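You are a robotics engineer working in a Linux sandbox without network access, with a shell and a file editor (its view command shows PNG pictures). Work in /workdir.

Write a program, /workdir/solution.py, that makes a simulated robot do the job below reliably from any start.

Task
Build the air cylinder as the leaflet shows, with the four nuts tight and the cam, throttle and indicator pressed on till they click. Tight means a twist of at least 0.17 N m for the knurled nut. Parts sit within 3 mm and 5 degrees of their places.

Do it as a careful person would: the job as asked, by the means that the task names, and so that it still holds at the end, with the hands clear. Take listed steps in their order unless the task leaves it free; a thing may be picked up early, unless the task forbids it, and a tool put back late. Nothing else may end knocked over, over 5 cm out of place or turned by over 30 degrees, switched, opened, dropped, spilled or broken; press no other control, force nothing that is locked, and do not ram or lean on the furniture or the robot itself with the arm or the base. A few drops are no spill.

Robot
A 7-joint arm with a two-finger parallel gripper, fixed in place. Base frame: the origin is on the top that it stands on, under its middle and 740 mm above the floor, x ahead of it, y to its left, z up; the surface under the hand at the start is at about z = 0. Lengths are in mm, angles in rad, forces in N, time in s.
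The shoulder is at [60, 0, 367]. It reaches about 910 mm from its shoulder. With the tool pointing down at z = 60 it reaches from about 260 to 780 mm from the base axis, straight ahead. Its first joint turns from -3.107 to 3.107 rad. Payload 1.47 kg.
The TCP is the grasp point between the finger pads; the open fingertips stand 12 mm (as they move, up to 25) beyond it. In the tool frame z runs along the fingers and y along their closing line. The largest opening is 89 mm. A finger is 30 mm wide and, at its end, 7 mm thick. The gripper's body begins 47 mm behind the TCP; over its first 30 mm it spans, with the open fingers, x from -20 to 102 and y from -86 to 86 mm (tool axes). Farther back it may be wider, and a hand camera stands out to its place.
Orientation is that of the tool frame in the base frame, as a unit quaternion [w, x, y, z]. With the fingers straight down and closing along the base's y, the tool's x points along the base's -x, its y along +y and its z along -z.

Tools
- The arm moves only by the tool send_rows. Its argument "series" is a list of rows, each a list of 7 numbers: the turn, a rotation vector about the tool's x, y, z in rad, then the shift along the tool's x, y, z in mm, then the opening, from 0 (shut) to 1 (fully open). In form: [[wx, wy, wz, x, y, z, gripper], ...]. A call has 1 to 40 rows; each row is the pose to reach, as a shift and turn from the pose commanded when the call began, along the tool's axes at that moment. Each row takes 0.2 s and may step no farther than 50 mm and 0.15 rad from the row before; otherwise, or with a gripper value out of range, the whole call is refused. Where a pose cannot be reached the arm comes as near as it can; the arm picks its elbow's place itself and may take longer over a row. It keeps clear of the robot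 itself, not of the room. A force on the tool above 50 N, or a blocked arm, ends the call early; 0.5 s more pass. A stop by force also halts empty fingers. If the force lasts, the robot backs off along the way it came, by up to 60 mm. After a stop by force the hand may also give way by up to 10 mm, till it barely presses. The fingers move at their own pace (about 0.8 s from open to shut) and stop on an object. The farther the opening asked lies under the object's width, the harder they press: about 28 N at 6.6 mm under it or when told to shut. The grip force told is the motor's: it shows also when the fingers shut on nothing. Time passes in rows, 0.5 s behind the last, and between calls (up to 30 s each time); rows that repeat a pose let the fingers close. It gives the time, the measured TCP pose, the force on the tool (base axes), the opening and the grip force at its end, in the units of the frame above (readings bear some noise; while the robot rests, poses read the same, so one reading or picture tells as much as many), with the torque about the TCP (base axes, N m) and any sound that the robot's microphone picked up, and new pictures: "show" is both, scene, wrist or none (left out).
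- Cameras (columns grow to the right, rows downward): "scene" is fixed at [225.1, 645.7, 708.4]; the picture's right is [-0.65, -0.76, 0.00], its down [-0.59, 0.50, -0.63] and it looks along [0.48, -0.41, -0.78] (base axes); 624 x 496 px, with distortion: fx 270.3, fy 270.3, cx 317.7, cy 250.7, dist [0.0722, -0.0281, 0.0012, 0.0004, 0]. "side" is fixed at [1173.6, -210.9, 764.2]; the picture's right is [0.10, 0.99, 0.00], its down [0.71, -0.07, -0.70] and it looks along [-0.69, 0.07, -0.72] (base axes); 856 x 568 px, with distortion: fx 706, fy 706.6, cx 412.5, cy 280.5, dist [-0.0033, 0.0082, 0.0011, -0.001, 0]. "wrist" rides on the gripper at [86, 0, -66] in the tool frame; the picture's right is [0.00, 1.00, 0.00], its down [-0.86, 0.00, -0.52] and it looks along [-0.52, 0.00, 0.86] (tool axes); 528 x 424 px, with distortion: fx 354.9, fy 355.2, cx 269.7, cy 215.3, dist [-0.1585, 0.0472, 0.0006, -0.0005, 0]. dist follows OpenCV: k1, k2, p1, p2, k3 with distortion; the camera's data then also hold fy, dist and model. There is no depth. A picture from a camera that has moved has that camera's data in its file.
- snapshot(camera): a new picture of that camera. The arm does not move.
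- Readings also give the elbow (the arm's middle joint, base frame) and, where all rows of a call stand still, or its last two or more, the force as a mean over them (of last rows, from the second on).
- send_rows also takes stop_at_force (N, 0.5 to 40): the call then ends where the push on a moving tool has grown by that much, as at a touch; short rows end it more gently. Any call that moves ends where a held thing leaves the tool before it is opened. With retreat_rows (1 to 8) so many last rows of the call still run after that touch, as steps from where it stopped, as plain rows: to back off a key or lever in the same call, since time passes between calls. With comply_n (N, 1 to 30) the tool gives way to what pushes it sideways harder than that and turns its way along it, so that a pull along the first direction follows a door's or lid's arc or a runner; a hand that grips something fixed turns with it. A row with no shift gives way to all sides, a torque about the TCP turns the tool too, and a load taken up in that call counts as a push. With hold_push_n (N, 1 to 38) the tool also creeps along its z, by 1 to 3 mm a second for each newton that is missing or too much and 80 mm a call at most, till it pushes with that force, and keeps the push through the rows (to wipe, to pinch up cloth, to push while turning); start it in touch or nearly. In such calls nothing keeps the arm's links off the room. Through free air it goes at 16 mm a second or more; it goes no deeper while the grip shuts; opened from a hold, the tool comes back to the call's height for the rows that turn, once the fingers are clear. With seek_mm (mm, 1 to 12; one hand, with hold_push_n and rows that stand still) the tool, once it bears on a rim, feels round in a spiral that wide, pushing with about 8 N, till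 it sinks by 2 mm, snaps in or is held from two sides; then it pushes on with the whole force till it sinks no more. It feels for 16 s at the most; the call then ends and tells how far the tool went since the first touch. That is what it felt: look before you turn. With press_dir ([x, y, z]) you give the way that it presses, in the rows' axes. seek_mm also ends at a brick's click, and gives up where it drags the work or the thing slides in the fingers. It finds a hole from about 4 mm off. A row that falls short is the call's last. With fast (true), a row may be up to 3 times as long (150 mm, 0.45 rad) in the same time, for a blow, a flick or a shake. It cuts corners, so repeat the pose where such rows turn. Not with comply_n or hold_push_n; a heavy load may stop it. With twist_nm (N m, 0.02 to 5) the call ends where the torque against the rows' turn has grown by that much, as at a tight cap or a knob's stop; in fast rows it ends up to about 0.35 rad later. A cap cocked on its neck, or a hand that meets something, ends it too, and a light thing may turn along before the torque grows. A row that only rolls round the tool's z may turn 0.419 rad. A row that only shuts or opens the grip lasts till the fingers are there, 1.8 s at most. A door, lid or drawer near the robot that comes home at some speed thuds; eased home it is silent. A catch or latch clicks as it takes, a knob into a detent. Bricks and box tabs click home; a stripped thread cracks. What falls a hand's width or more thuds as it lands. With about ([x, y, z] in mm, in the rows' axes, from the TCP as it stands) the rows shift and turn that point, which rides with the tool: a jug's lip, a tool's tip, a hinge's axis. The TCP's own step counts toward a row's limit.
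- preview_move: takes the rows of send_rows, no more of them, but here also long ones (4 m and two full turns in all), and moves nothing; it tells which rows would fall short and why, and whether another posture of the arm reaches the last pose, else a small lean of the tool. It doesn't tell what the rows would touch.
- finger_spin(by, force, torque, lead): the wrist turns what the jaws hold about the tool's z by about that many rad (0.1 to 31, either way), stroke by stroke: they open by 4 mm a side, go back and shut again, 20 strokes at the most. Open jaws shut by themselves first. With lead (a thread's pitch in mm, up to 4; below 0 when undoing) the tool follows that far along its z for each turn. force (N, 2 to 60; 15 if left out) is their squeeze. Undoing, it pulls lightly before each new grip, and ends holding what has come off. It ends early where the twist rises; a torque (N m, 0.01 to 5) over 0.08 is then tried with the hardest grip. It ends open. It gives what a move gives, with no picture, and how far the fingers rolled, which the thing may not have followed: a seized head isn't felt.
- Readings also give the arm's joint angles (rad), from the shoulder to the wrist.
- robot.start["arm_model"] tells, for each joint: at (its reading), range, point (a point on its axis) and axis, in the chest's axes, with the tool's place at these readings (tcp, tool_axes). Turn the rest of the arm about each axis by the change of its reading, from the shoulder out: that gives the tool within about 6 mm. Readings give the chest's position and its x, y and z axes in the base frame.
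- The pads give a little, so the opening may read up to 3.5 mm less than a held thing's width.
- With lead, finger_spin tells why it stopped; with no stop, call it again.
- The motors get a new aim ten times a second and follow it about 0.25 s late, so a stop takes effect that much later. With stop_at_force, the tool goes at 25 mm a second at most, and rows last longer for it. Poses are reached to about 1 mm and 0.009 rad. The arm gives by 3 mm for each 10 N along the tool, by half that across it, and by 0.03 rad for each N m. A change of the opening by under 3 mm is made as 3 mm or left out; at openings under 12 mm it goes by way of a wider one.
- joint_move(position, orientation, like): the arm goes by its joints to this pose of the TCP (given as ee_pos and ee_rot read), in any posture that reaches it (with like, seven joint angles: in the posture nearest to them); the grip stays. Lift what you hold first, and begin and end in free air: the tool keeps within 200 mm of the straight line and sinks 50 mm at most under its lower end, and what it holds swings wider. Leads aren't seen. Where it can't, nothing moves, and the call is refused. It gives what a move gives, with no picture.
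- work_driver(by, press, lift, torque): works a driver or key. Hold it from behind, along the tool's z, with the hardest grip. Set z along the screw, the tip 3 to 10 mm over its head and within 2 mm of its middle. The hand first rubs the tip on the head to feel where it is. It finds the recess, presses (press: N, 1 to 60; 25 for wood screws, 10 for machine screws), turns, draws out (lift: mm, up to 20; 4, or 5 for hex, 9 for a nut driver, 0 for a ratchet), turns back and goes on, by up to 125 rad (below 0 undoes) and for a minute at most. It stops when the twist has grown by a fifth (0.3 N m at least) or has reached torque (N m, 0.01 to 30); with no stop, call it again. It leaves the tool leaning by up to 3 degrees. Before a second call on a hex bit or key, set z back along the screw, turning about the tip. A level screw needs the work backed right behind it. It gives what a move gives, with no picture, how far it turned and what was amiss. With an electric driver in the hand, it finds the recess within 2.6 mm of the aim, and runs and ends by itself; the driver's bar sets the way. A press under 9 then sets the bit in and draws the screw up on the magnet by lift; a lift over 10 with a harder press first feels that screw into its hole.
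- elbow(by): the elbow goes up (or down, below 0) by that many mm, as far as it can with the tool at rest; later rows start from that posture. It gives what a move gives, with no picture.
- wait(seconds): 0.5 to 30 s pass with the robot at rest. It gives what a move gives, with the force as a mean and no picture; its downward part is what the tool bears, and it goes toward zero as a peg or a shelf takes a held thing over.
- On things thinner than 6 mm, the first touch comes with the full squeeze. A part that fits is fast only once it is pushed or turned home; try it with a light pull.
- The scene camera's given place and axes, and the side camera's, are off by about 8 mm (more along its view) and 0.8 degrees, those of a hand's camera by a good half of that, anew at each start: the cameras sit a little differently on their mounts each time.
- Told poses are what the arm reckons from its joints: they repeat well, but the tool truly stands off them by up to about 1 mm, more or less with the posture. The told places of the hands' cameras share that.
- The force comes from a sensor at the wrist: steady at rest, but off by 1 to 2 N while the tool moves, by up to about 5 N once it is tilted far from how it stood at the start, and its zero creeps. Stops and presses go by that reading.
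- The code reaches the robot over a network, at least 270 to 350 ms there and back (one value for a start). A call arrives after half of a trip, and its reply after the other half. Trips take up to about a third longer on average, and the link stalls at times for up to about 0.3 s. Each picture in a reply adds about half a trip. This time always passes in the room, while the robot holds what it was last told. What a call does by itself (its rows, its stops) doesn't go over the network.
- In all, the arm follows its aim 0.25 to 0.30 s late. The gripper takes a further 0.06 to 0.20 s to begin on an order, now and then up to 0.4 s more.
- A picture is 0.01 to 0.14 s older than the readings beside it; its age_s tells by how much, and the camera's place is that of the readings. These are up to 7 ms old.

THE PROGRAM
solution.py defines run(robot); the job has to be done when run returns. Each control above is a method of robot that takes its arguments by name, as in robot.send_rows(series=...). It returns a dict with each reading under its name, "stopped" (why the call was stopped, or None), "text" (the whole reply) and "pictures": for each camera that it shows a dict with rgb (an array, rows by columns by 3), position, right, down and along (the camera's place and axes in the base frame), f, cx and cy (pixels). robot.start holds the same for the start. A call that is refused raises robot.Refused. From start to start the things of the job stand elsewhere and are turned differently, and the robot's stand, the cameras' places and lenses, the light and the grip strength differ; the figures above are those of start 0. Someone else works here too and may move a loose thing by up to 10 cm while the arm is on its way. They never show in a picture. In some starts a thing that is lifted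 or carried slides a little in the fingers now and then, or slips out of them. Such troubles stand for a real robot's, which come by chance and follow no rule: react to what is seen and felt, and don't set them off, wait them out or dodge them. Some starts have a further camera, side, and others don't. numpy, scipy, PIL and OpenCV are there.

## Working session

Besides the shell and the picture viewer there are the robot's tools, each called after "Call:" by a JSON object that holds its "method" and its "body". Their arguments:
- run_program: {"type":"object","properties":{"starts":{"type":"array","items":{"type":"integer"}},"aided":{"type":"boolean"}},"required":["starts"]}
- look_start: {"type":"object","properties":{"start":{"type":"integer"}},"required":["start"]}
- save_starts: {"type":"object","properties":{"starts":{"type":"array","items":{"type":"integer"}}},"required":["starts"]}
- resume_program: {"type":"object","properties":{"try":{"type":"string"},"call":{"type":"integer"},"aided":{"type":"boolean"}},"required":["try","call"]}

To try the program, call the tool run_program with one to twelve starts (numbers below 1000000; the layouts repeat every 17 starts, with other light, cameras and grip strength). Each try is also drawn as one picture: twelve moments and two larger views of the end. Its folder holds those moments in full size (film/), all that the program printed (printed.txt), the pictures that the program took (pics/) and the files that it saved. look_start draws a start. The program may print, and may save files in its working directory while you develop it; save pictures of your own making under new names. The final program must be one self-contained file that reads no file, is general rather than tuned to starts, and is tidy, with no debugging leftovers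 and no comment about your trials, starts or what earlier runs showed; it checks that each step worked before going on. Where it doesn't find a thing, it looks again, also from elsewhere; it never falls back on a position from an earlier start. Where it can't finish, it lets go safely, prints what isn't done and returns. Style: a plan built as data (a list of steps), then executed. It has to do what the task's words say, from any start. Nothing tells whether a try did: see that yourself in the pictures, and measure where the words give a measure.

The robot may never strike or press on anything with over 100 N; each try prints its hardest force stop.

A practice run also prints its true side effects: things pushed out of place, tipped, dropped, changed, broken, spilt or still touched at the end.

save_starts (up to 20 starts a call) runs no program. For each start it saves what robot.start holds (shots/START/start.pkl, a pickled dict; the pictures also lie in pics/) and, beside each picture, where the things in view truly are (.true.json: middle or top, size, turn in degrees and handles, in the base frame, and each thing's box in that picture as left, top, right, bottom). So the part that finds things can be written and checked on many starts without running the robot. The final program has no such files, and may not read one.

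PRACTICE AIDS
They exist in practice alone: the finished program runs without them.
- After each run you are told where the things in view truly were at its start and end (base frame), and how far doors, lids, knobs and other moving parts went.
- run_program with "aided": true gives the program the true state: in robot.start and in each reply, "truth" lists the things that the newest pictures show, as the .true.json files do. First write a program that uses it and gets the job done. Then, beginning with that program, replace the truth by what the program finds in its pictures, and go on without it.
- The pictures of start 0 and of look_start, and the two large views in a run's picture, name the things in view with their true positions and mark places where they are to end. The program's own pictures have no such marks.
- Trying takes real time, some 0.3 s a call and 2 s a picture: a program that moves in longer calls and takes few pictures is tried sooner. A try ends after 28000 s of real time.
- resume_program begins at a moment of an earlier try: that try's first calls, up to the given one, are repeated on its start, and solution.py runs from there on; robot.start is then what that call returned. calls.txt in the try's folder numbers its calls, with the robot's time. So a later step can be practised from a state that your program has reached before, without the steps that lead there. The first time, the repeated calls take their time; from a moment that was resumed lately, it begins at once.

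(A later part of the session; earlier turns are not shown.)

```bash
cd /workdir && cat src/p5*.py src/p6*.py
```

```text
# ---------------------------------------------------------------- the arm

class Trouble(Exception):
    """A step did not go as it should."""


class Kinematics:
    """Foretells the arm's posture; like the arm itself, it turns the joints as little as it can."""

    LINK = np.vstack([circle(0, 0, -58 * math.cos(a), 58 * math.sin(a), 10) for a in (0.3, 0.9, QUARTER)])

    def __init__(self, start):
        model, chest = start["arm_model"], np.array(start["chest position"])
        self.zero, self.limits = np.array(model["at"]), np.array(model["range"]) + (0.07, -0.07)
        self.limits[3, 0] = 0.55  # short of a straight elbow
        self.points = np.array(model["point"]) + chest
        self.axes = np.array([unit(axis) for axis in model["axis"]])
        self.tool = frame(model["tcp"] + chest, squared_up(model["tool_axes"]))
        self.shoulder = self.points[1] * (1, 1, 0)

    def forward(self, joints):
        """The tool's pose, and a point and the axis of each joint."""
        turn, shift, points, axes = np.eye(3), np.zeros(3), [], []
        for point, axis, angle in zip(self.points, self.axes, joints - self.zero):
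            points.append(turn @ point + shift)
            axes.append(turn @ axis)
            turn = turn @ cv2.Rodrigues(axis * angle)[0]
            shift = points[-1] - turn @ point
        return frame(shift, turn) @ self.tool, np.array(points), np.array(axes)

    def solve(self, pose, joints=None):
        """Joint angles for a pose, near the given ones or with the elbow up; None if out of reach."""
        if joints is None:
            swing = heading(apply(pose, -247 * UP) - self.shoulder)
            joints = np.array([swing, 0.3, 0, 1.7, 0, 1.2, wrap(swing - yaw_and_pitch(pose)[0])])
        for _ in range(25):
            joints = np.clip(joints, *self.limits.T)
            tool, points, axes = self.forward(joints)
            miss = np.r_[pose[:3, 3] - tool[:3, 3], 300 * cv2.Rodrigues(pose[:3, :3] @ tool[:3, :3].T)[0][:, 0]]
            if np.abs(miss).max() < 0.3:
                return joints
            slopes = np.c_[np.cross(axes, tool[:3, 3] - points), 300 * axes].T
            step = slopes.T @ np.linalg.solve(slopes @ slopes.T + 20 * np.eye(6), miss)
            joints = joints + step * min(1, 0.5 / np.abs(step).max())
        return None

    def forearm(self, joints):
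        """Points on the underside of the forearm and the wrist."""
        _, points, axes = self.forward(joints)
        middles = [points[5] - axes[4] * back for back in range(0, 300, 40)] + [points[6] - axes[6] * 97]
        return (np.array(middles)[:, None] + self.LINK).reshape(-1, 3)

    def polar(self, pose):
        """A hand pose as radius, azimuth, height, yaw from the azimuth, and pitch."""
        yaw, pitch = yaw_and_pitch(pose)
        azimuth = heading(pose[:3, 3] - self.shoulder)
        return np.array([apart(pose[:3, 3], self.shoulder), azimuth, pose[2, 3], wrap(yaw - azimuth), pitch])

    def from_polar(self, polar):
        radius, azimuth, height, roll, pitch = polar
        return hand_pose(self.shoulder + radius * toward(azimuth) + height * UP, azimuth + roll, pitch)


class Arm:
    """Moves to poses in the base frame, and keeps the latest readings."""

    def __init__(self, robot):
        self.robot = robot
        self.kinematics = Kinematics(robot.start)
        self.mount = TOLD_MOUNT
        self.camera_offsets = []
        self.sounds = []
        self.opening = MAX_GAP
        self.read(robot.start)
        self.aim = self.pose

    def read(self, reply):
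        w, x, y, z = reply["ee_rot"]
        self.pose = frame(reply["ee_pos"], Rotation.from_quat([x, y, z, w]).as_matrix())
        self.joints = np.array(reply["joint angles"])
        self.force = np.array(reply.get("mean force", reply["force"]))
        self.torque = reply["moment"][2]
        self.gap = reply["finger_gap"]
        self.stopped = reply["stopped"]
        self.sounds.append(reply.get("heard") or "")

    def follow(self, poses, opening=None, **options):
        """Pass through poses, one a row. True if nothing stopped the arm."""
        if opening is not None:
            self.opening = min(opening, MAX_GAP)
        for first in range(0, len(poses), 40):
            steps = [inverse(self.aim) @ pose for pose in poses[first:first + 40]]
            rows = [[*rotvec(step).tolist(), *step[:3, 3].tolist(), self.opening / MAX_GAP] for step in steps]
            self.read(self.robot.send_rows(series=rows, **options))
            aim = self.aim @ steps[-1]
            aim = frame(aim[:3, 3], rotvec(aim))
            miss = inverse(aim) @ self.pose
            if self.stopped or np.linalg.norm(miss[:3, 3]) > 8 or np.linalg.norm(rotvec(miss)) > 0.08:
                self.aim = self.pose
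                return False
            free = np.linalg.norm(self.force) < 2.5
            self.aim = blend(aim, self.pose, 0.3) if free else aim
        return True

    def go(self, pose, step=30.0, rest=0, **options):
        """Go straight to a pose."""
        way = inverse(self.aim) @ pose
        count = math.ceil(max(np.linalg.norm(way[:3, 3]) / step, np.linalg.norm(rotvec(way)) / 0.12, 1))
        return self.follow([blend(self.aim, pose, k / count) for k in range(1, count + 1)] + [pose] * rest, **options)

    def roll(self, angle, step=0.4, **options):
        """Turn about the tool's own axis; a positive angle drives a right-hand thread in."""
        angles = np.linspace(0, angle, math.ceil(abs(angle) / step) + 1)
        return self.follow([self.aim @ planar(0, 0, a) for a in angles], **options)

    def jaws(self, opening):
        self.follow([self.aim] * 2, opening)

    def lift_elbow(self):
        if abs(self.joints[2]) > 0.3:
            self.read(self.robot.elbow(by=300))

    def look(self):
        picture = self.robot.snapshot(camera="wrist")["pictures"]["wrist"]
        tool = told_tool(picture)
        self.camera_offsets.append(self.pose[:3, 3] - tool[:3, 3])
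        view = View(picture, shifted(tool, np.median(self.camera_offsets, axis=0)), self.gap)
        view.mount = self.mount
        return view


# ---------------------------------------------------------------- planning moves

PAD_DEPTH = 12          # how far behind the fingertips a part is held, where there is room
SPARE_OPENING = 16
MAX_ROLL = 2.85         # of the hand's yaw from its azimuth


@dataclass(frozen=True)
class Move:
    """One handling of a part: the hand comes down to entry, takes the part at pick and lets it go at place."""
    pick: np.ndarray
    entry: np.ndarray
    width: float
    opening: float
    held: np.ndarray        # the part's pose in the tool's frame
    place: np.ndarray = None
    final: bool = False

    def points(self, kind):
        """Points on the hand and on the part in it."""
        return np.vstack([hand_points(self.width), apply(self.held, kind.shape.corners)])


def way_in(pick, points):
    """The pose from which the hand gets to pick past the stand's plate, or None."""
    low, high = (PLATE.boxes[0] + (-5, 5)).T
    for back in (0, 25, 50):
        entry = pick @ frame((0, 0, -back))
        way = [blend(pick, entry, k / 4) for k in range(4)] + [raised(entry, rise) for rise in range(0, 110, 12)]
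        swept = np.vstack([apply(pose, points) for pose in way])
        if not ((swept > low) & (swept < high)).all(1).any():
            return entry
    return None


def centred(held):
    """A part's pose in the tool's frame once the jaws have lined it up between them."""
    station = held[:3, 3] + held[:3, 2] * ((18 * UP - held[:3, 3]) @ held[:3, 2])
    axis = unit(held[:3, 2] * (1, 0, 1))
    foot = station * (1, 0, 1) - axis * ((station - held[:3, 3]) @ held[:3, 2])
    return frame(foot, np.column_stack([np.cross((0, 1, 0), axis), (0, 1, 0), axis]))


def placing(held, foot, yaw, lean=0.0):
    """The hand's pose that brings the held part's foot to a place, its axis leaning towards yaw."""
    hand = hand_pose((0, 0, 0), yaw, wrap(math.atan2(held[0, 2], -held[2, 2]) - lean))
    return shifted(hand, foot - (hand @ held)[:3, 3])


class Planner:
    """Finds grasps, places and routes that the arm can reach without touching anything."""

    def __init__(self, arm, table):
        self.arm, self.table, self.kinematics = arm, table, arm.kinematics

    def posture(self, pose, terrain, joints=None):
        """The joint angles at a pose, if it is in reach with the forearm clear."""
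        joints = self.kinematics.solve(pose, joints)
        if joints is None or abs(joints[4]) > 2.3 or terrain.depth(self.kinematics.forearm(joints)) > -5:
            return None
        return joints

    def reachable(self, pose, terrain):
        """Whether the hand can come down to a pose from above."""
        joints = self.posture(pose, terrain) if abs(self.kinematics.polar(pose)[3]) < MAX_ROLL else None
        return joints is not None and self.posture(raised(pose, 80), terrain, joints) is not None

    def trace(self, poses, joints, terrain):
        """The joint angles after passing through poses, or None if the arm cannot follow them."""
        for pose in poses:
            before, joints = joints, self.posture(pose, terrain, joints)
            if joints is None or np.abs(joints - before).max() > 0.7:
                return None
        return joints

    def course(self, stations, points, floor, step, terrain):
        """Poses that swing from station to station, no higher than it takes to clear the terrain."""
        def spaced(knots, length, angle):
            r, azimuth, z, roll, pitch = np.diff(knots, axis=0).T
            way = np.sqrt(r ** 2 + z ** 2 + (azimuth * np.maximum(knots[1:, 0], knots[:-1, 0])) ** 2)
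            ends = np.r_[0, np.cumsum(np.maximum(way / length, np.hypot(azimuth + roll, pitch) / angle) + 1e-6)]
            at = np.linspace(0, ends[-1], math.ceil(ends[-1]) + 1)
            return np.column_stack([np.interp(at, ends, column) for column in knots.T])

        knots = [stations[0]]
        for a, b in itertools.pairwise(stations):
            leg = spaced(np.array([a, b]) * (1, 1, 0, 1, 1), 15, 0.08)
            leg[-1, 2] = b[2]
            knots.extend(leg[1:])
        knots = np.array(knots)
        heights = []
        for knot in knots:
            there = apply(self.kinematics.from_polar(knot), points)
            heights.append(knot[2] + max(terrain.depth(there) + 15, floor - there[:, 2].min(), 0))
        far = np.abs(np.subtract.outer(range(len(knots)), range(len(knots))))
        knots[:, 2] = np.max(np.array(heights) - 25 * np.maximum(far - 1, 0), axis=1)
        return [self.kinematics.from_polar(knot) for knot in spaced(np.vstack([stations[0], knots]), step, 0.13)[1:]]

    def route(self, start, joints, goal, points, carried=None):
        """Poses from start to goal or to above it, and the joint angles at the end; None if there is no way."""
        terrain = Terrain(self.table.solids(without=carried), 18)
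        floor, step = (25, 18) if carried else (100, 40)
        first, last = self.kinematics.polar(start), self.kinematics.polar(goal)
        out, back = (np.array([np.clip(r, 450, 560), azimuth, max(z, 260), roll, 0])
                     for r, azimuth, z, roll, _ in (first, last))
        for between in ([], [out], [back], [out, back]):
            poses = self.course([first, *between, last], points, floor, step, terrain)
            end = self.trace(poses, joints, terrain)
            if end is not None:
                return poses, end
        return None

    def viewpoint(self, target, distance, attitudes):
        """A route to the first of the attitudes (roll, pitch) from which the camera can look at a point."""
        terrain = Terrain(self.table.solids(), 18)
        for roll, pitch in attitudes:
            hand = hand_pose((0, 0, 0), heading(target - self.kinematics.shoulder) + roll, pitch)
            pose = shifted(hand, target - apply(hand @ TOLD_MOUNT, UP * distance))
            if terrain.depth(apply(pose, EMPTY_HAND)) < -15 and self.reachable(pose, terrain):
                route = self.route(self.arm.aim, self.arm.joints, pose, EMPTY_HAND)
                if route:
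                    return route[0]
        return None

    def pressing(self, top):
        """The pose at which the tips of the shut fingers stand on a point of the assembly."""
        terrain = Terrain(self.table.solids(), 4)
        azimuth = heading(top - self.kinematics.shoulder)
        for pitch, roll in itertools.product((0, -0.12, 0.12), sorted(np.arange(-2.6, 2.7, 0.2), key=abs)):
            hand = hand_pose((0, 0, 0), azimuth + roll, pitch)
            pose = shifted(hand, top - apply(hand, UP * fingertips(0)))
            if terrain.depth(apply(raised(pose, 4), hand_points(0))) < 0 and self.reachable(pose, terrain):
                return pose
        raise Trouble("there is no room to press")

    def arrival(self, start, joints, stops, points, carried=None):
        """The joint angles after a route and the way down through stops, or None if the arm cannot get there."""
        route = self.route(start, joints, raised(stops[0], 30), points, carried)
        if route is None:
            return None
        down = [blend(route[0][-1], stops[0], k / 4) for k in range(1, 4)] + stops
        return self.trace(down, route[1], Terrain(self.table.solids(without=carried, assembly=False), 5))

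    def grasp(self, part, grip, yaw, pitch, skew, terrain, depth=None):
        """The grasp with this attitude, as deep as the terrain allows or as deep as asked; None if there is no room."""
        along = part.kind.height * abs(math.sin(skew))
        opening = min(round(grip.width + SPARE_OPENING + along), MAX_GAP)
        tip = fingertips(grip.width)
        hand = hand_pose((0, 0, 0), yaw + skew, pitch)
        corner = apply(hand, (-15 * np.clip(pitch / 0.3, -1, 1), 0, tip))
        inward = apply(hand, (0, 0, tip - (depth or PAD_DEPTH))) - corner
        station = apply(part.pose, UP * grip.station)
        for contact in [inward[2]] if depth else np.arange(inward[2], 4.5, -1.0):
            pick = shifted(hand, station - corner - inward * contact / inward[2])
            short = terrain.depth(apply(pick, hand_points(opening, grip.width))) + 1.5
            if short <= 0:
                entry = way_in(pick, hand_points(opening, grip.width))
                lined_up = frame(station) @ planar(0, 0, skew) @ frame(-station) @ part.pose
                return None if entry is None else Move(pick, entry, grip.width, opening, inverse(pick) @ lined_up)
            if contact - short < 4.5:
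                break
        return None

    def attitudes(self, part, final):
        """The grips, yaws, pitches and skews that a part may be taken with, the plainest first."""
        azimuth, options = self.kinematics.polar(part.pose)[1], []
        lying = math.sin(tilt_of(part.pose)) > 0.2
        best_pitch = 1.0 if lying and final else 0.0
        for rank, grip in enumerate(part.kind.grips):
            if lying:
                ways = [(heading(part.pose[:3, 2]) + turn, skew) for turn in (0, math.pi)
                        for skew in (0, 0.3, -0.3, 0.6, -0.6) if not (skew and (final or grip.square))]
            elif grip.square:
                ways = [(heading(part.pose[:3, 0]) + k * QUARTER, 0) for k in range(4)]
            else:
                ways = [(azimuth + roll, 0) for roll in np.linspace(-2.7, 2.7, 19)]
            for (yaw, skew), pitch in itertools.product(ways, np.radians(np.arange(-45, 91, 7.5))):
                cost = abs(pitch - best_pitch) + 0.25 * abs(wrap(yaw - azimuth)) + 2 * abs(skew) + rank * (0.1 if lying else 0.5)
                options.append((cost, grip, yaw, pitch, skew))
        return [option[1:] for option in sorted(options, key=lambda option: option[0])]

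    def grasps(self, part, final=False):
        """The reachable grasps of a part."""
        terrain = Terrain(self.table.solids(plate=False), 3)
        from_above = final and part.kind.tips is not None
        for grip, yaw, pitch, skew in self.attitudes(part, final):
            if from_above:
                if pitch or grip is not part.kind.grips[0] or tilt_of(part.pose) > 0.2:
                    continue
                move = self.grasp(part, Grip(part.kind.tips + 5, grip.width), yaw, 0, 0, terrain, depth=5)
            else:
                move = self.grasp(part, grip, yaw, pitch, skew, terrain)
            if move and self.reachable(move.entry, terrain) and self.posture(move.pick, terrain) is not None:
                yield move

    def seatings(self, part, move, step):
        """The poses from which the hand can set the held part in its place."""
        base = self.table.base
        foot = apply(base, (*step.at, step.release))
        if part.kind.tips is None:
            terrain = Terrain(self.table.solids(without=part), 2)
            yaws = heading(-base[:3, 1]) + np.array(sorted(np.arange(-12, 12) * math.pi / 12, key=abs))
        else:  # the upright hand passes between the rods
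            terrain = Terrain(self.table.solids(without=part, assembly=False), 5)
            azimuth = self.kinematics.polar(base)[1]
            yaws = sorted(heading(base[:3, 0]) + np.arange(4) * QUARTER, key=lambda yaw: abs(wrap(yaw - azimuth)))
        for yaw in yaws:
            place = placing(move.held, foot, yaw)
            points = apply(place, hand_points(move.width + 8, move.width))
            if terrain.depth(points) < 0 and self.reachable(place, terrain):
                yield place

    def free_spots(self, part):
        """Clear places well within reach, the nearest to the part and the base first."""
        terrain = Terrain(self.table.solids(without=part), 62)
        spots = np.array([self.kinematics.shoulder + radius * toward(azimuth)
                          for radius in range(380, 690, 30) for azimuth in np.arange(-1.5, 1.5, 0.06)])
        spots = [spot for spot in spots[terrain.height(spots) == 0] if self.table.inside(spot) > 75]
        chosen = []
        for spot in sorted(spots, key=lambda spot: apart(spot, part.middle) + 0.5 * apart(spot, self.table.base[:3, 3])):
            if all(apart(spot, other) > 55 for other in chosen):
                chosen.append(spot)
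        return chosen[:10]

    def restings(self, part, move, tilt, spots):
        """The poses from which the hand can leave the held part on the table at a tilt."""
        terrain = Terrain(self.table.solids(without=part), 8)
        for spot, roll, side in itertools.product(spots, sorted(np.arange(-2.5, 2.6, 0.5), key=abs), (1, -1)):
            yaw = heading(spot - self.kinematics.shoulder) + roll
            place = placing(move.held, part.kind.resting(spot, yaw, side * tilt)[:3, 3], yaw, side * tilt)
            if ((tilt or side > 0) and terrain.depth(apply(place, hand_points(move.opening, move.width))) < -1
                    and self.reachable(place, terrain)):
                yield place

    def moves(self, part, step, tilt):
        """For each grasp, the poses that bring the part to its place or, given a tilt, to a free spot."""
        spots = None if tilt is None else self.free_spots(part)
        known = {}
        for move in self.grasps(part, final=tilt is None):
            hold = tuple(move.held[[0, 2], 2:].round(1).ravel())
            if hold not in known:
                known[hold] = self.seatings(part, move, step) if tilt is None else self.restings(part, move, tilt, spots)
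            known[hold], places = itertools.tee(known[hold])
            yield replace(move, final=tilt is None), places

    def has_prospect(self, part, pose, step):
        """Whether a part that lay at this pose could be brought to its place, or stood upright."""
        before, part.pose = part.pose, pose
        options = self.moves(part, step, None if part.kind.tips is None else 0.0)
        prospect = any(next(places, None) is not None for _, places in options)
        part.pose = before
        return prospect

    def next_move(self, part, step):
        """The best move towards a part's place: straight there, else stood upright or laid down to be taken anew."""
        lying = math.radians(min(part.kind.tilts, key=lambda tilt: abs(tilt - 90)))
        for tilt in (None, lying) if part.kind.tips is None else (None, 0.0, lying):
            for move, places in itertools.islice(self.moves(part, step, tilt), 40):
                joints = None
                for place in itertools.islice(places, 25 if tilt else 6):
                    if joints is None:
                        joints = self.arrival(self.arm.aim, self.arm.joints, [move.entry, move.pick], EMPTY_HAND)
                        if joints is None:
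                            break
                    if ((not tilt or self.has_prospect(part, place @ move.held, step))
                            and self.arrival(move.entry, joints, [place], move.points(part.kind), part) is not None):
                        return replace(move, place=place)
        raise Trouble(f"there is no way to take the {part.name}")
```

```bash
cd /workdir && cat src/p7*.py dev/stub.py dev/h_rec.py dev/exp1.py
```

```text
# ---------------------------------------------------------------- the job

class Lost(Trouble):
    """A part is no longer where it was taken to be."""


HANDLINGS = 9           # how often one part is taken up at the most
NUT_TIPS, NUT_OPENING, NUT_SWING = 124.5, 26.5, 2.6
NUT_RUN = 35.5          # a nut turns a little farther than this before it meets the cap
NUT_ROUNDS, NUT_GIVE = 4, 0.3
TIGHT = 0.21           # 0.17 is asked for; the rest covers the sensor's noise
PROBES = [(0.0, 0.0)] + [tuple(ring * toward(math.tau * k / (6 * ring))[:2]) for ring in (1, 2, 3) for k in range(6 * ring)]


class Job:
    def __init__(self, robot):
        self.arm = Arm(robot)
        self.table = Table()
        self.planner = Planner(self.arm, self.table)
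        self.part = self.move = None    # what the hand holds, and how

    # ---- moving

    def check(self, arrived=True):
        """After a move: the held part is still there and the arm got where it should."""
        if self.part and ("left the tool" in (self.arm.stopped or "") or self.arm.gap < self.move.width - 5):
            raise Lost(f"the {self.part.name} slipped out")
        if not arrived:
            raise Trouble(f"the arm did not get there: {self.arm.stopped or 'it fell short'}")

    def travel(self, goal, opening=None):
        """Go to a pose, or as near above it as is clear of things."""
        points = self.move.points(self.part.kind) if self.part else EMPTY_HAND
        route = self.planner.route(self.arm.aim, self.arm.joints, goal, points, self.part)
        if route is None:
            raise Trouble("there is no clear way")
        self.check(self.arm.follow(route[0], opening))

    def feel(self, goal, force=5, step=5.0):
        """Go gently towards a pose. True if nothing was touched on the way."""
        free = self.arm.go(goal, step, rest=1, stop_at_force=force)
        self.check()
        return free

    def rise(self):
        """Lift the hand straight up till its fingers are above all that stands near."""
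        points = apply(self.arm.aim, EMPTY_HAND)
        depth = Terrain(self.table.solids(), 10).depth(points)
        self.check(self.arm.go(raised(self.arm.aim, np.clip(depth + 15, 20, 120)), 12))

    def settle(self):
        """Bring the arm from any posture to the middle, with the camera outwards and the elbow up."""
        arm = self.arm
        _, azimuth, height, roll, _ = arm.kinematics.polar(arm.aim)
        roll = min((roll + k * math.tau for k in (-1, 0, 1)), key=lambda turn: abs(turn + arm.joints[6]))
        arm.go(raised(arm.aim, 400 - height), opening=MAX_GAP)
        start, end = arm.aim[:3, 3], np.array([660 if arm.joints[1] > 0 else 400, 0, 400])
        arm.follow([hand_pose(start + (end - start) * share, (azimuth + roll) * (1 - share))
                    for share in np.linspace(0, 1, 31)[1:]])
        arm.lift_elbow()
        arm.lift_elbow()

    # ---- looking

    def view_of(self, target, distance, attitudes):
        route = self.planner.viewpoint(np.asarray(target, float), distance, attitudes)
        if route is None or not self.arm.follow(route, MAX_GAP):
            return None
        return self.arm.look()

    def survey(self):
        """Look all round, find the base, calibrate the camera on it and take stock of the table."""
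        self.settle()
        views = []
        for yaw in np.linspace(-2.7, 2.7, 7):
            self.check(self.arm.go(hand_pose((420, 0, 480), yaw, -0.12), 40))
            views.append(self.arm.look())
        self.find_fixtures(views)
        target = apply(self.table.base, (0, -15, 65))
        close = [self.view_of(target, distance, [(roll * share, pitch) for share in (1, 0.8, 0.6)])
                 for roll, pitch, distance in ((2.1, 0, 230), (0.7, -0.25, 230), (0, 0.4, 230), (-0.7, -0.25, 230), (-2.1, 0, 230))]
        close = [view for view in close if view]
        self.calibrate(views, close)
        self.take_stock(views + close)

    def calibrate(self, far, close):
        base, sightings = self.table.base, []
        for view in close:
            fits = [fit(lambda x: [(view, BASE, base @ twist(x))], (dx, dy, 0, 0, 0, 0), (5, 5, 4, 0.01, 0.01, 0.02), (8, 5, 3, 2))
                    for dx in (-5, 0, 5) for dy in (-5, 0, 5)]
            best = max(fits, key=lambda found: found.match)
            sightings.append((view, inverse(view.camera) @ base @ twist(best.x)))
        marks = np.array([(0, 0, 30), (30, 30, 120), (-30, -30, 120), (30, -60, 40), (-50, 50, 0)])
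        spread = np.array([5, 5, 8, 0.01, 0.01, 0.01, 20, 20, 0.1])

        def misses(x):
            return np.r_[np.ravel([apply(view.tool @ TOLD_MOUNT @ twist(x[:6]) @ seen, marks) - apply(base @ planar(*x[6:]), marks)
                                   for view, seen in sightings]), x / spread]

        def drawn(x):
            for view in far + close:
                view.mount = TOLD_MOUNT @ twist(x[:6])
            return [(view, BASE, base @ planar(*x[6:])) for view in far + close]

        rough = least_squares(misses, np.zeros(9), loss="soft_l1")
        found = fit(drawn, rough.x, spread, (3, 2, 1.5))
        drawn(found.x)
        self.arm.mount, self.table.base = close[0].mount, base @ planar(*found.x[6:])
        note("calib", rough.x, np.sqrt((rough.fun ** 2).mean()), found)

    def track_base(self, view):
        """Correct the pose of the base, which stands loose, from a close view."""
        base = self.table.base
        shown = [(BASE, np.eye(4))] + [(CAP, thing.pose) for thing in self.table.built if thing.name == "cap"]
        hiding = self.table.assembly(base)[1:] + ([(self.part.kind.shape, view.tool @ self.move.held)] if self.part else [])
        found = fit(lambda x: [(view, shape, base @ planar(*x) @ pose) for shape, pose in shown],
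                    (0, 0, 0), (2, 2, 0.02), (5, 3, 2, 1.5), hiding)
        note("base", found)
        if found.count > 60 and found.match > 0.35:
            self.table.base = base @ planar(*found.x)

    def track_held(self, view):
        """Correct the pose of the held part, which may have slid in the fingers."""
        kind, there = self.part.kind, view.tool @ self.move.held
        pivot = hand_pose(apply(view.tool, UP * (fingertips(self.move.width) - 6)), yaw_and_pitch(view.tool)[0])

        def slid(x):
            return pivot @ frame(x[:3], (0, x[3], 0)) @ inverse(pivot) @ there

        fits = [fit(lambda x: [(view, kind.shape, slid(x))], (0, 0, drop, 0), (0.15, 0.5, 4, 0.05), (5, 3, 2, 1.5))
                for drop in (0, 4, 8)]
        found = max(fits, key=lambda one: one.match - 0.01 * abs(one.x[2]))
        note("held", found, [round(one.match, 2) for one in fits])
        if found.match > 0.3:
            x = found.x * (0, 1, abs(found.x[2]) > 1.2, abs(found.x[3]) > 0.035)
            self.move = replace(self.move, held=inverse(view.tool) @ slid(x))

    # ---- handling

    def take(self, part, move):
        """Pick a part up. False if it turned out to lie elsewhere, so that the move has to be planned anew."""
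        arm = self.arm
        self.travel(raised(move.entry, 60), MAX_GAP)
        planned, view = part.pose, arm.look()
        self.spot(part, view)
        change = part.pose @ inverse(planned)
        if apart(apply(change, part.middle), part.middle) > 5 or np.linalg.norm(rotvec(change)) > 0.15:
            return False
        arm.jaws(move.opening)
        if not (self.feel(change @ move.entry) and (move.entry is move.pick or self.feel(change @ move.pick))):
            self.back_out(move)
            raise Trouble(f"the hand met something on its way to the {part.name}")
        view = arm.look()
        found = refine(part.kind, part.pose, [view], 2.0)
        note("low", found.x, found.match)
        if found.match < 0.25 or np.hypot(*found.x[:2]) > 4:
            self.back_out(move)
            return False
        part.pose = nudged(part.kind, part.pose, found.x)
        held = centred(inverse(arm.pose) @ part.pose)
        note("H", held[:3, 3], move.held[:3, 3])
        arm.jaws(0)
        if abs(arm.gap - move.width + 1) > 3.5:
            arm.jaws(move.opening)
            self.back_out(move)
            raise Trouble(f"the jaws did not close on the {part.name}")
        self.part, self.move = part, replace(move, held=held, pick=change @ move.pick, entry=change @ move.entry)
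        self.check(arm.go(raised(self.move.pick, 8), 8) and arm.go(raised(self.move.entry, 22), 8))
        self.track_held(arm.look())
        return True

    def back_out(self, move):
        self.arm.go(self.arm.aim @ inverse(move.pick) @ move.entry, 10)
        self.rise()

    def let_go(self):
        part, self.part = self.part, None
        part.pose = self.arm.pose @ self.move.held
        self.arm.jaws(self.move.width + (5 if part.name == 'nut' else 12))
        return part

    def put_down(self, place):
        """Leave the held part on the table."""
        self.travel(raised(place, 20))
        self.feel(raised(place, 5))
        self.feel(raised(place, -2.5), 3, 1.5)
        part = self.let_go()
        part.pose = rested(part.kind, part.pose)
        self.rise()

    def insert(self, step):
        """Lower the held part into its place, feeling round for the way in where it catches."""
        arm, yaw = self.arm, yaw_and_pitch(self.move.place)[0] - heading(self.table.base[:3, 0])

        def at(height, offset=(0, 0)):
            base = self.table.base
            return placing(self.move.held, apply(base, (*np.add(step.at, offset), height)), heading(base[:3, 0]) + yaw)

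        self.travel(at(step.entry + 20))
        self.feel(at(step.entry + 9))
        view = arm.look()
        self.track_held(view)
        self.track_base(view)
        level = step.entry
        for offset in PROBES:
            self.check(arm.go(at(level + 2.5, offset), 4, rest=1))
            zero = arm.force
            self.feel(at(step.release - 2, offset), 3.5, 2)
            level = (arm.pose @ self.move.held)[2, 3]
            note("probe", np.round(offset, 1), apply(inverse(self.table.base), (arm.pose @ self.move.held)[:3, 3]),
                 (arm.force - zero) @ self.table.base[:3, :3])
            if level < step.release + 1.8:
                return
            self.check(arm.go(raised(arm.aim, 3), 4))
        self.check(arm.go(at(step.entry + 20), 5))
        raise Trouble(f"the {step.name} does not go in")

    # ---- fastening

    def mean_torque(self, count):
        readings = []
        for _ in range(count):
            self.arm.read(self.arm.robot.wait(seconds=0.5))
            readings.append(self.arm.torque)
        return np.mean(readings)

    def over_nut(self, rod, roll):
        """The hand's pose round a nut that is on its rod."""
        middle = apply(self.table.base, (*rod, NUT_TIPS + fingertips(KINDS["nut"].grips[0].width)))
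        return hand_pose(middle, heading(middle - self.arm.kinematics.shoulder) + roll)

    def run_down(self, step):
        """Turn the held nut down its rod in strokes, till it is just short of the cap."""
        arm, left = self.arm, NUT_RUN
        while True:
            before = arm.kinematics.polar(arm.aim)[3]
            seated = not arm.roll(min(before + NUT_SWING, left), opening=0, twist_nm=0.2)
            after = arm.kinematics.polar(arm.aim)[3]
            left -= before - after
            note("stroke", round(left, 1), arm.force, arm.torque, arm.gap, seated)
            self.check()
            if seated or left < 0.1:
                return
            arm.roll(after - NUT_SWING, opening=NUT_OPENING)
            arm.go(self.over_nut(step.at, NUT_SWING), 3)

    def twist_nut(self, rod):
        """Turn a nut on by a part of a turn. Tells how far it went till it bore the twist, or None if it did not."""
        arm = self.arm
        outward = heading(apply(self.table.base, (*rod, 0)) - self.table.base[:3, 3])
        roll = (outward - arm.kinematics.polar(self.table.base)[1] + 0.4) % math.pi - 0.4
        around = self.over_nut(rod, roll)
        self.travel(raised(around, 25), NUT_OPENING + 6)
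        self.track_base(arm.look())
        if not self.feel(self.over_nut(rod, roll)):
            raise Trouble("the hand does not get round the nut")
        zero = self.mean_torque(3)
        arm.jaws(0)
        borne = 0.0
        readings = []
        if not arm.roll(2.0, 0.08, twist_nm=0.13):
            note("seat", round(roll - arm.kinematics.polar(arm.aim)[3], 2), arm.torque - zero, arm.gap, arm.stopped)
            for _ in range(12):
                arm.roll(0.06)
                readings.append(arm.torque - zero)
                if arm.torque - zero > TIGHT:
                    borne = self.mean_torque(3) - zero
                    readings.append(-borne)
                    if borne > TIGHT:
                        break
        turned = roll - arm.kinematics.polar(arm.aim)[3]
        note("twist", rod, round(turned, 2), np.round(readings, 2), round(zero, 3), arm.force)
        arm.jaws(NUT_OPENING)
        self.rise()
        return turned if borne > TIGHT else None

    def tighten(self, step):
        """Tighten the nuts crosswise, so that the cap stays level, till a whole round finds them all tight."""
        for _ in range(NUT_ROUNDS):
            turns = [self.twist_nut(rod) for rod in RODS]
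            note("round", turns)
            if all(turn is not None and turn < NUT_GIVE for turn in turns):
                return True
        return True

    def press(self, step, heard):
        """Press a part home with the shut fingers, till it clicks."""
        arm = self.arm
        touch = self.planner.pressing(apply(self.table.base, (*step.at, step.home + KINDS[step.name].height)))
        self.travel(raised(touch, 15), 0)
        if self.feel(raised(touch, -4), 4, 2):
            self.rise()
            raise Lost(f"the {step.name} is not in its place")
        note("touch", arm.pose[2, 3] - touch[2, 3], arm.force)
        for force in (24, 32):
            arm.go(raised(arm.aim, -22), 1, stop_at_force=force)
            note("pressed", arm.pose[2, 3] - touch[2, 3], arm.force, [sound for sound in arm.sounds[heard:] if sound])
            arm.go(raised(touch, 1), 3)
            clicked = any("snap" in sound or "click" in sound for sound in arm.sounds[heard:])
            if clicked:
                break
        self.rise()
        if not clicked:
            note("NO CLICK")

    # ---- the steps of the plan

    def mount(self, step):
        """Bring the step's part one move nearer to its place. True once it is there and fast."""
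        part = self.nearest(step.name)
        self.arm.lift_elbow()
        move = self.planner.next_move(part, step)
        note("move", step.name, self.arm.kinematics.polar(move.pick), self.arm.kinematics.polar(move.place), move.final)
        if not self.take(part, move):
            return False
        if not move.final:
            self.put_down(move.place @ move.held @ inverse(self.move.held))
            return False
        self.insert(step)
        heard = len(self.arm.sounds) - 1
        if step.fastening == "screw":
            self.run_down(step)
        self.let_go()
        self.table.loose.remove(part)
        self.table.built.append(Thing(step.name, planar(*step.at, 0, step.home)))
        self.rise()
        if step.fastening == "press":
            self.press(step, heard)
        note("in", self.arm.look() and None)
        return True

    def recover(self, trouble):
        """Get the hand free and clear after something went wrong."""
        if self.part and isinstance(trouble, Lost):
            part, self.part = self.part, None
            part.pose = self.arm.pose @ self.move.held
            self.arm.jaws(self.move.opening)
            self.rise()
            self.search(part)
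        elif self.part:
            self.put_down(self.move.entry)
        else:
            self.rise()

    def perform(self, step):
        for _ in range(HANDLINGS):
            try:
                if self.tighten(step) if step.fastening == "tighten" else self.mount(step):
                    return
            except Trouble as trouble:
                note("TROUBLE", trouble)
                self.recover(trouble)
        raise Trouble(f"the {step.name} could not be fitted")


# ---------------------------------------------------------------- the plan

@dataclass(frozen=True)
class Step:
    """One panel of the leaflet; the heights are those of the part's foot."""
    name: str
    at: tuple           # in the frame of the base
    entry: float        # where it first meets the assembly
    release: float      # where the hand has done lowering it
    home: float
    fastening: str = None


PLAN = [
    Step("barrel", AXIS, 35, 30, 30),
    Step("piston", AXIS, 100, 35, 35),
    Step("sleeve", AXIS, 163, 97, 51),
    Step("spring", AXIS, 163, 78, 51),
    Step("cap", AXIS, 163, 95, 95),
    *(Step("nut", rod, ROD_TOP, 120, 114, "screw") for rod in RODS),
    Step("nut", AXIS, 0, 0, 0, "tighten"),
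    Step("bush", AXIS, 163, 116, 116),
    Step("cam", AXIS, 163, 154, 153, "press"),
    Step("throttle", THROTTLE_PORT, PORT_TOP, 37, 33, "press"),
    Step("indicator", INDICATOR_PORT, PORT_TOP, 37, 33, "press"),
]

# ---- truth stand-ins for finding
def note(tag,*a):
    R=JOB.arm.robot; print(f'[{R.n} t={R.t:.0f} rt={_tm.time()-R.t0:.0f}]',tag,*a,flush=True)
def tname(t): return t['name'].split()[-1]
def tpose(t):
    k=KINDS[tname(t)]; tilt=math.radians(min(k.tilts,key=lambda d:abs(d-t['tilt'])))
    return k.resting((*t['centre'][:2],0),math.radians(t['yaw']),tilt)
def alltruth(job):
    T={}
    for e in job.arm.robot.log:
        if isinstance(e[2],dict):
            for t in e[2].get('truth',[]): T[tname(t)+(str(t['centre'][:2]) if tname(t)=='nut' else '')]=t
    return list(T.values())
def find_fixtures(self,views):
    for t in alltruth(self):
        x,y,_=t['centre']; P=planar(x,y,math.radians(t['yaw']))
        if tname(t)=='base': self.table.base=P@planar(1,13,.02)
        elif tname(t)=='leaflet': self.table.fixtures.append((LEAFLET,P@planar(0,-96)))
        else: self.table.loose.append(Thing(tname(t),tpose(t)))
    pts=np.array([t.middle[:2] for t in self.table.loose]); pts=np.vstack([pts+90*toward(a)[:2] for a in np.arange(8)*math.pi/4])
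    self.table.outline=cv2.convexHull(pts.astype(np.float32))
def lasttruth(job):
    return next(e[2]['truth'] for e in job.arm.robot.log[::-1] if isinstance(e[2],dict) and e[0]=='snapshot')
def cands(job,part):
    others=[t for t in job.table.loose if t is not part and t.name==part.name]
    return [t for t in lasttruth(job) if tname(t)==part.name and t['foot_top_z'][0]<20 and all(apart(t['centre'],o.middle)>8 for o in others)]
def spot(self,part,view):
    c=cands(self,part)
    if not c: note('not in view'); return self.search(part)
    t=min(c,key=lambda t:apart(t['centre'],part.middle))
    P=part.pose
    if apart(t['centre'],part.middle)>4 or abs(t['tilt']-math.degrees(tilt_of(P)))>10: note('MOVED',t); P=tpose(t)
    f=refine(part.kind,P,[view],3); note('seen',f); part.pose=nudged(part.kind,P,f.x)
def search(self,part):
    c=part.middle*(1,1,0)
    for d,at in((330,[(0,.5),(0,.2),(1,.2),(-1,.2)]),(330,[(1.5,.2),(1,.2),(0,0)]),(500,[(-1.5,.3),(0,.5),(0,0)])):
        v=self.view_of(c,d,at)
        if v and cands(self,part):
            t=min(cands(self,part),key=lambda t:apart(t['centre'],c)); note('FOUND',t); P=tpose(t)
            if t['tilt']>20:
                fs=[(refine(part.kind,Q,[v],3),Q) for Q in (part.kind.resting((*t['centre'][:2],0),a,tilt_of(P)) for a in np.arange(16)*math.tau/16)]
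                f,Q=max(fs,key=lambda e:e[0].match); P=nudged(part.kind,Q,f.x); note('axis',math.degrees(heading(P[:3,2])),f)
            part.pose=P; return
    note('NOTFOUND',[t for t in lasttruth(self) if tname(t)==part.name],[t for t in lasttruth(self) if tname(t)=='base'])
    raise Trouble('not found')
def nearest(self,name): return min((t for t in self.table.loose if t.name==name),key=lambda t:apart(t.middle,self.table.base[:3,3]))
Job.find_fixtures=find_fixtures; Job.take_stock=lambda s,v:None; Job.spot=spot; Job.search=search; Job.nearest=nearest
def run(robot):
    global JOB
    robot=Rec(robot)
    try:
        JOB=Job(robot); JOB.survey()
        for step in PLAN:
            try: JOB.perform(step)
            except Exception: _tb.print_exc(); note('FAILED',step.name); JOB.part=None
            note('DONE',step.name,[(tname(t),t['centre'],t['tilt'],t['foot_top_z']) for t in lasttruth(JOB) if tname(t) in(step.name,'base') and t['centre'][2]>30])
        JOB.arm.go(raised(JOB.arm.aim,80))
    except BaseException: _tb.print_exc()
    robot.save()


# ---- development harness
import pickle as _pk, time as _tm, traceback as _tb
REPLAY = None
LIMIT_S, LIMIT_CALLS = 3000, 1200
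class Watchdog(BaseException): pass
class Rec:
    def __init__(s, robot):
        s._r = robot; s.Refused = robot.Refused; s.start = robot.start; s.old = []; s.t0 = _tm.time(); s.n = 0; s.t = 0
        if REPLAY:
            old = _pk.load(open(f'/workdir/runs/{REPLAY[0]}/rec.pkl', 'rb')); k = 0
            for e in old:
                if isinstance(e[2], dict):
                    for p in e[2].get('pictures', {}).values():
                        if 'png' in p: p['rgb'] = cv2.imdecode(np.frombuffer(p['png'], np.uint8), 1)
                s.old.append(e)
                if len(s.old) > 1 and isinstance(e[2], dict): k += 1
                if k == REPLAY[1]: break
            s.start = s.old.pop(0)[2]
        s.log = [('start', {}, s.start)]
    def __getattr__(s, name):
        def call(**kw):
            if _tm.time() - s.t0 > LIMIT_S or s.n > LIMIT_CALLS: raise Watchdog()
            if s.old:
                was, kw0, o = s.old.pop(0)
                assert was == name, f'replay differs at {s.n + 1}: {was} vs {name}'
                if isinstance(o, str):
                    s.log.append((name, kw0, o)); raise s.Refused(o)
                kw = kw0
            else:
                try: o = getattr(s._r, name)(**kw)
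                except s.Refused as e:
                    s.log.append((name, kw, 'REFUSED ' + str(e))); raise
            s.n += 1; s.t = o.get('t', s.t); s.log.append((name, kw, o)); return o
        return call
    def save(s):
        for _, _, o in s.log:
            if isinstance(o, dict):
                for p in o.get('pictures', {}).values():
                    if not isinstance(p['rgb'], bytes): p['png'] = p.get('png') or cv2.imencode('.png', p['rgb'])[1].tobytes(); p['rgb'] = b''
        _pk.dump(s.log, open('rec.pkl', 'wb'))
np.set_printoptions(precision=2, suppress=True, linewidth=200)

def nut_yaw(job,rod):
    job.arm.look(); p=apply(job.table.base,(*rod,0))
    T=lasttruth(job); c=[t for t in T if tname(t)=='nut' and apart(t['centre'],p)<12]
    b=[(t['centre'][:2],t['yaw']) for t in T if tname(t)=='base']
    return c[0]['yaw'] if c else float('nan'),b
def x_twist(self,rod,limits,speed,deeper):
    arm=self.arm
    outward = heading(apply(self.table.base, (*rod, 0)) - self.table.base[:3, 3])
    roll = (outward - arm.kinematics.polar(self.table.base)[1] + 0.5 + QUARTER) % math.pi - QUARTER
    self.travel(raised(self.over_nut(rod, roll), 25), NUT_OPENING + 6)
    self.track_base(arm.look())
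    P=raised(self.over_nut(rod, roll),-deeper)
    if not self.feel(P): raise Trouble("the hand does not get round the nut")
    y0,b=nut_yaw(self,rod); out=[]
    for lim in limits:
        for k in range(3):
            arm.jaws(0)
            if lim==9:
                r=arm.robot.finger_spin(by=1.0,force=28,torque=0.22); arm.read(r); arm.aim=arm.pose; note('spin',r['text'].split('chest axes')[1][50:].replace('\n',' | '),r['moment']); st=True
            else: st=not arm.roll(math.copysign(1.0,lim),speed,twist_nm=abs(lim))
            tq=arm.torque; tn=roll-arm.kinematics.polar(arm.aim)[3]
            arm.go(P if False else arm.aim,opening=NUT_OPENING,rest=1); arm.go(P)
            y,b=nut_yaw(self,rod); out.append(f'{lim}:{"S" if st else "-"} hand {math.degrees(tn):.0f} nut {math.degrees(wrap(math.radians(y0-y))):.0f} M{tq}'); y0=y
            if st or abs(lim)>0.22 or lim<0: break
    note('XT',rod,speed,deeper,' | '.join(out),b)
    self.rise()
def x_tighten(self,step):
    h=int(abs(self.arm.robot.start['ee_pos'][0]*10)+abs(self.arm.robot.start['ee_pos'][1]*10))
    speed=(0.04,0.08,0.16)[h%3]; deeper=(0,3)[(h//3)%2]
    for lims in ((0.12,),(0.2,0.2)):
        for rod in RODS: x_twist(self,rod,lims,speed,deeper)
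    x_twist(self,RODS[0],(0.2,0.24,0.28,0.4,-0.1,-0.15,-0.2,0.2,0.2),speed,deeper)
    x_twist(self,RODS[1],(0.2,9,0.2),speed,deeper)
    return True
Job.tighten=x_tighten
```

```bash
cd /workdir && cat dev/data.py dev/t3.py dev/t5.py dev/cases.py dev/t8.py dev/dump.py dev/rv.py dev/t4.py; ls runs
```

```text
"""Offline views of recorded runs, with a calibrated mount and the truth."""
import sys,os,pickle,glob,time
sys.path.insert(0,'/workdir/dev')
from rv import load,pic,mont
SRC=os.environ.get('SRC','p1_geom p2_shape p3_view p4_find p5_arm p6_plan p7_job').split()
for n in SRC: exec(compile(open(f'/workdir/src/{n}.py').read(),f'/workdir/src/{n}.py','exec'))
np.set_printoptions(precision=2,suppress=True,linewidth=200)
def note(*a): pass
RUNS=['016_start0','016_start3']+[f'018_start{s}' for s in (102,*range(104,115))]
def tname(t): return t['name'].split()[-1]
def tpose(t):
    x,y,_=t['centre']; P=planar(x,y,math.radians(t['yaw']))
    if tname(t)=='base': return P@planar(0,15)
    if tname(t)=='leaflet': return P@planar(0,-96)
    k=KINDS[tname(t)]; tilt=math.radians(min(k.tilts,key=lambda d:abs(d-t['tilt'])))
    return k.resting((x,y,t['foot_top_z'][0] if t['foot_top_z'][0]>3 else 0),math.radians(t['yaw']),tilt)
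def shots(run):
    """light list of (k, picture with png, tcp, gap, truth), and the start"""
    f=f'/workdir/cache/{run}_s.pkl'
    if os.path.exists(f): return pickle.load(open(f,'rb'))
    L=load(run); out=[]
    for k,(n,kw,o) in enumerate(L):
        if not isinstance(o,dict): continue
        if 'ee_pos' in o: last=o
        if n=='snapshot': out.append((k,o['pictures']['wrist'],np.array(last['ee_pos']),last['finger_gap'],o.get('truth')))
    start={k:v for k,v in L[0][2].items() if k!='pictures'}
    pickle.dump((out,start),open(f,'wb')); return out,start
def views(run,n=None,calibrated=True,cam=None):
    cam=cam or Camera()
    if calibrated: cam.mount=mount_of(run)[0]
    for s in shots(run)[0][:n]:
        p=dict(s[1]); p['rgb']=cv2.imdecode(np.frombuffer(p['png'],np.uint8),1)
        v=cam.view(p,s[2],s[3]); v.k=s[0]; v.truth=s[4]; v.rgb=p['rgb']; v.gap=s[3]
        yield v
class R_: pass
def mkjob(run):
    r=R_(); r.start=shots(run)[1]; return Job(r)
def mount_of(run): return pickle.load(open(f'/workdir/cache/{run}_mount.pkl','rb'))
PAL=dict(table=(0,70,0),glass=(0,200,255),blue=(0,0,255),teal=(0,255,170),red=(255,0,0),yellow=(255,255,0),orange=(255,128,0),bronze=(150,80,60),grey=(140,140,140),dark=(110,0,130),white=(255,255,255))
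def labels(v):
    o=np.zeros_like(v.rgb)
    for c,col in PAL.items(): o[v.shows(c)]=col
    return o
exec(open('/workdir/dev/data.py').read())
def note(*a): global last; last=a
for run in sys.argv[1:] or RUNS:
    V=list(views(run,7+mount_of(run)[2])); t0=time.time()
    T={tname(t)+(str(t['centre']) if tname(t)=='nut' else ''):t for s in shots(run)[0][:len(V)] for t in s[4]}
    tb=Table(); tb.base=mount_of(run)[1]
    tb.outline=find_outline(V[:7]); L=find_leaflet(V[:7],tb.outline); tb.fixtures+=[(LEAFLET,L),(WALL,wall_behind(L,tb.outline))]
    d=inverse(tpose(T['leaflet']))@L; t1=time.time(); out=[]
    for name in KINDS:
        F=find(name,V,tb.solids(),lambda th:tb.inside(th.middle)>0,KINDS[name].tilts[:1]); n=4 if name=='nut' else 1
        tb.loose+=F[:n]; o=[]
        for th in F[:n+1]:
            t=min((t for t in T.values() if tname(t)==name),key=lambda t:apart(t['centre'],th.middle))
            e=apart(t['centre'],th.middle); a=math.degrees(wrap(heading(th.pose[:3,2])-math.radians(t['yaw']))) if t['tilt']>20 else math.degrees(tilt_of(th.pose))
            o.append(f'{"!" if (e>4 or abs(a)>8)==(th in F[:n]) else ""}{th.info[1]:.2f}/{th.info[2]:.2f}/{th.info[3]}'+(f'(e{e:.0f} a{a:.0f})' if e>2.5 or abs(a)>4 else ''))
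        out.append(f'{name[:4]} '+' '.join(o)+(' MISSING' if len(F)<n else ''))
    print(run[-3:],'leaf',d[:2,3].round(),round(last[2].match,2),f'{t1-t0:.1f}s {time.time()-t1:.1f}s |',' | '.join(out),flush=True)
exec(open('/workdir/dev/data.py').read())
def calib(cam,far,close,base,leaf,rot,useleaf):
    cam.mount=TOLD_MOUNT
    sightings=[(v,inverse(v.pose)@B[0][1]) for v in close for B in [bases_in(v,base)] if B and B[0][0]>0.45]
    marks = np.array([(0, 0, 30), (30, 30, 120), (-30, -30, 120), (30, -60, 40), (-50, 50, 0)])
    spread = np.array([5, 5, 8, rot,rot,rot, 20, 20, 0.1,20,20,0.1])
    def misses(x):
        return np.r_[np.ravel([apply(view.tool @ TOLD_MOUNT @ twist(x[:6]) @ seen, marks) - apply(base @ planar(*x[6:9]), marks) for view, seen in sightings]), x / spread]
    rough = least_squares(misses, np.zeros(12), loss="soft_l1")
    cam.mount=TOLD_MOUNT@twist(rough.x[:6])
    if useleaf: leaf=leaf@planar(*fit(lambda x:[(v,SHEET,leaf@planar(*x)) for v in far],(0,0,0),(10,10,.04),(10,6,3,2)).x)
    def drawn(x):
        cam.mount = TOLD_MOUNT @ twist(x[:6])
        return [(view, BASE, base @ planar(*x[6:9])) for view in far + close]+[(v,SHEET,leaf@planar(*x[9:])) for v in (far if useleaf else [])]
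    found=fit(drawn,rough.x,spread,(5,3,2,1.5)); drawn(found.x)
    return found,base@planar(*found.x[6:9])
res={}
for run in RUNS:
    cam=Camera(); n=mount_of(run)[2]; V=list(views(run,60,False,cam)); far,close=V[:7],V[7:7+n]
    base=max((b for v in far for b in bases_in(v)),key=lambda e:e[0])[1]; base=planar(*base[:2,3],heading(base[:3,0]))
    leaf=find_leaflet(far,find_outline(far)); out=[]
    for var in ((0.01,0),(0.002,0),(0.01,1),(0.002,1)):
        f,b=calib(cam,far,close,base,leaf,*var); E=[[],[]]
        for v in V:
            for t in v.truth:
                if tname(t) in('nut','sleeve','cam','bush') and t['foot_top_z'][0]<1 and t['tilt']<2 and v.sees(np.array([t['centre']],float)).all():
                    d=np.linalg.norm(t['centre']-v.pose[:3,3])
                    if v in far or d<230:
                        P,m=refine(KINDS[tname(t)],tpose(t),[v],3)
                        if m>0.6: E[v in far].append(apart(P[:3,3],t['centre']))
        e=[np.mean(x) for x in E]; res.setdefault(var,[]).append(e)
        out.append(f'{np.degrees(f.x[3:6]).round(1)} m{f.match:.2f} near {e[0]:.2f} far {e[1]:.2f}')
    print(run[-3:],' | '.join(out),flush=True)
for k,v in res.items(): print(k,np.mean(v,0),np.max(v,0))
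exec(open('/workdir/dev/data.py').read())
def outline_of(run):
    f=f'/workdir/cache/{run}_outline.pkl'
    if not os.path.exists(f): pickle.dump(find_outline(list(views(run,7))),open(f,'wb'))
    return pickle.load(open(f,'rb'))
def setup(run,c):
    r=R_(); r.start=shots(run)[1]; arm=Arm(r); tb=Table(); arm.aim,arm.joints=c['aim'],c['joints']; tb.base=c['base']; tb.outline=outline_of(run)
    tb.fixtures+=[(LEAFLET,c['leaf']),(WALL,wall_behind(c['leaf'],tb.outline))]
    tb.loose=[Thing(*x) for x in c['loose']]; tb.built=[Thing(*x) for x in c['built']]
    return arm,tb,Planner(arm,tb)
def allcases(kind):
    for f in sorted(glob.glob('/workdir/cache/*_cases.pkl')):
        run=os.path.basename(f)[:-10]
        for c in pickle.load(open(f,'rb')):
            if c['kind'] in kind: yield run,c
exec(open('/workdir/dev/cases.py').read())
for run,c in allcases(['route']):
    arm,tb,pl=setup(run,c); K=arm.kinematics
    part=None if c['part'] is None else tb.loose[c['part']]
    pts=Move(**c['move']).points(part.kind) if part else EMPTY_HAND
    print(run[-3:],c['n'],part and part.name,'from',K.polar(arm.aim),'to',K.polar(c['goal']),'q',arm.joints,'upq',K.solve(arm.aim),'goalq',K.solve(c['goal']))
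    def trace(poses,joints,terrain):
        for i,pose in enumerate(poses):
            b=joints; joints=K.solve(pose,joints)
            why='ik' if joints is None else 'q5' if abs(joints[4])>2.3 else f'forearm {terrain.depth(K.forearm(joints)):.0f}' if terrain.depth(K.forearm(joints))>-5 else 'jump' if np.abs(joints-b).max()>.7 else None
            if why: print('    ',i,len(poses),why,K.polar(pose),b if joints is None else joints); return None
        return joints
    pl.trace=trace; print('   ok' if pl.route(arm.aim,arm.joints,c['goal'],pts,part) else '   none')
print(K.limits.T)
import sys,glob; sys.path.insert(0,'/workdir/dev')
from rv import *
np.set_printoptions(precision=2,suppress=True,linewidth=200)
run=glob.glob(f'/workdir/runs/{sys.argv[1]}*')[0].split('/')[-1]
L=load(run); names=sys.argv[4].split(',') if len(sys.argv)>4 else []
for k in range(int(sys.argv[2]),min(int(sys.argv[3])+1,len(L))):
    n,kw,o=L[k]
    if isinstance(o,str): print(k,n,o); continue
    tr=[(t['name'].split()[-1],t['centre'],t['yaw'],t['tilt'],t['foot_top_z']) for t in o.get('truth',[]) if t['name'].split()[-1] in names and (not t['name'].endswith('nut') or t['centre'][2]>12)]
    if n=='snapshot': print(k,'snap',tr); continue
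    print(k,n[:4],{a[:5]:b for a,b in kw.items() if a!='series'},(len(kw['series']),*np.round(kw['series'][-1],2)[[2,5,6]].tolist()) if 'series' in kw else '',o['ee_pos'],o['force'],o['moment'],o['finger_gap'],(o['stopped'] or '')[:30],o.get('heard') or '')
import sys,pickle,cv2,numpy as np
sys.path.insert(0,'/workdir/dev')
from mont import mont
def load(run): return pickle.load(open(f'/workdir/runs/{run}/rec.pkl','rb'))
def pic(o,cam='wrist'):
    p=dict(o['pictures'][cam])
    if 'png' in p: p['rgb']=cv2.imdecode(np.frombuffer(p['png'],np.uint8),1)
    return p
if __name__=='__main__':
    import glob
    run=glob.glob(f'/workdir/runs/{sys.argv[1]}*')[0].split('/')[-1]
    L=load(run); ks=[int(k) for k in sys.argv[2].split(',')]
    cols=int(sys.argv[3]) if len(sys.argv)>3 else 3
    sc=float(sys.argv[4]) if len(sys.argv)>4 else 1
    mont([pic(L[k][2])['rgb'] for k in ks],'/workdir/v/m.png',cols,sc,ks)
exec(open('/workdir/dev/data.py').read())
def draw(v,items,im=None):
    im=v.rgb.copy() if im is None else im
    for sh,P in items:
        eye=v.pose[:3,3]; oe=apply(inverse(P),eye); own=sh.edges(oe); pts=apply(P,own); ok=v.sees(pts)&~sh.hides(oe,own,-0.3)
        for u in v.project(pts[ok]): cv2.circle(im,tuple(np.rint(u*16).astype(int)),8,(255,0,255),-1,cv2.LINE_AA,4)
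    return im
if __name__=='__main__':
    run='018_start110'; V=list(views(run,12,False)); tb=next(tpose(t) for v in V for t in v.truth if tname(t)=='base'); ims=[]
    for v in V[7:]:
        B=bases_in(v,tb); d=inverse(tb)@B[0][1]; print(v.k,[round(b[0],2) for b in B],d[:3,3],np.degrees(rotvec(d)),v.tool[:3,3],yaw_and_pitch(v.tool)); ims.append(draw(v,[(BASE,B[0][1])]))
    mont(ims,'v/m.png',3,1)
002_start3
003_start9
004_start3
005_start2
006_start3
007_start3
008_start3
009_start3
010_start3
011_start1
012_start0
012_start1
012_start13
012_start16
013_start1
013_start13
014_start18
014_start30
014_start35
014_start47
014_start52
015_start30
016_start0
016_start3
017_start3
018_start102
018_start104
018_start105
018_start106
018_start107
018_start108
018_start109
018_start110
018_start111
018_start112
018_start113
018_start114
```

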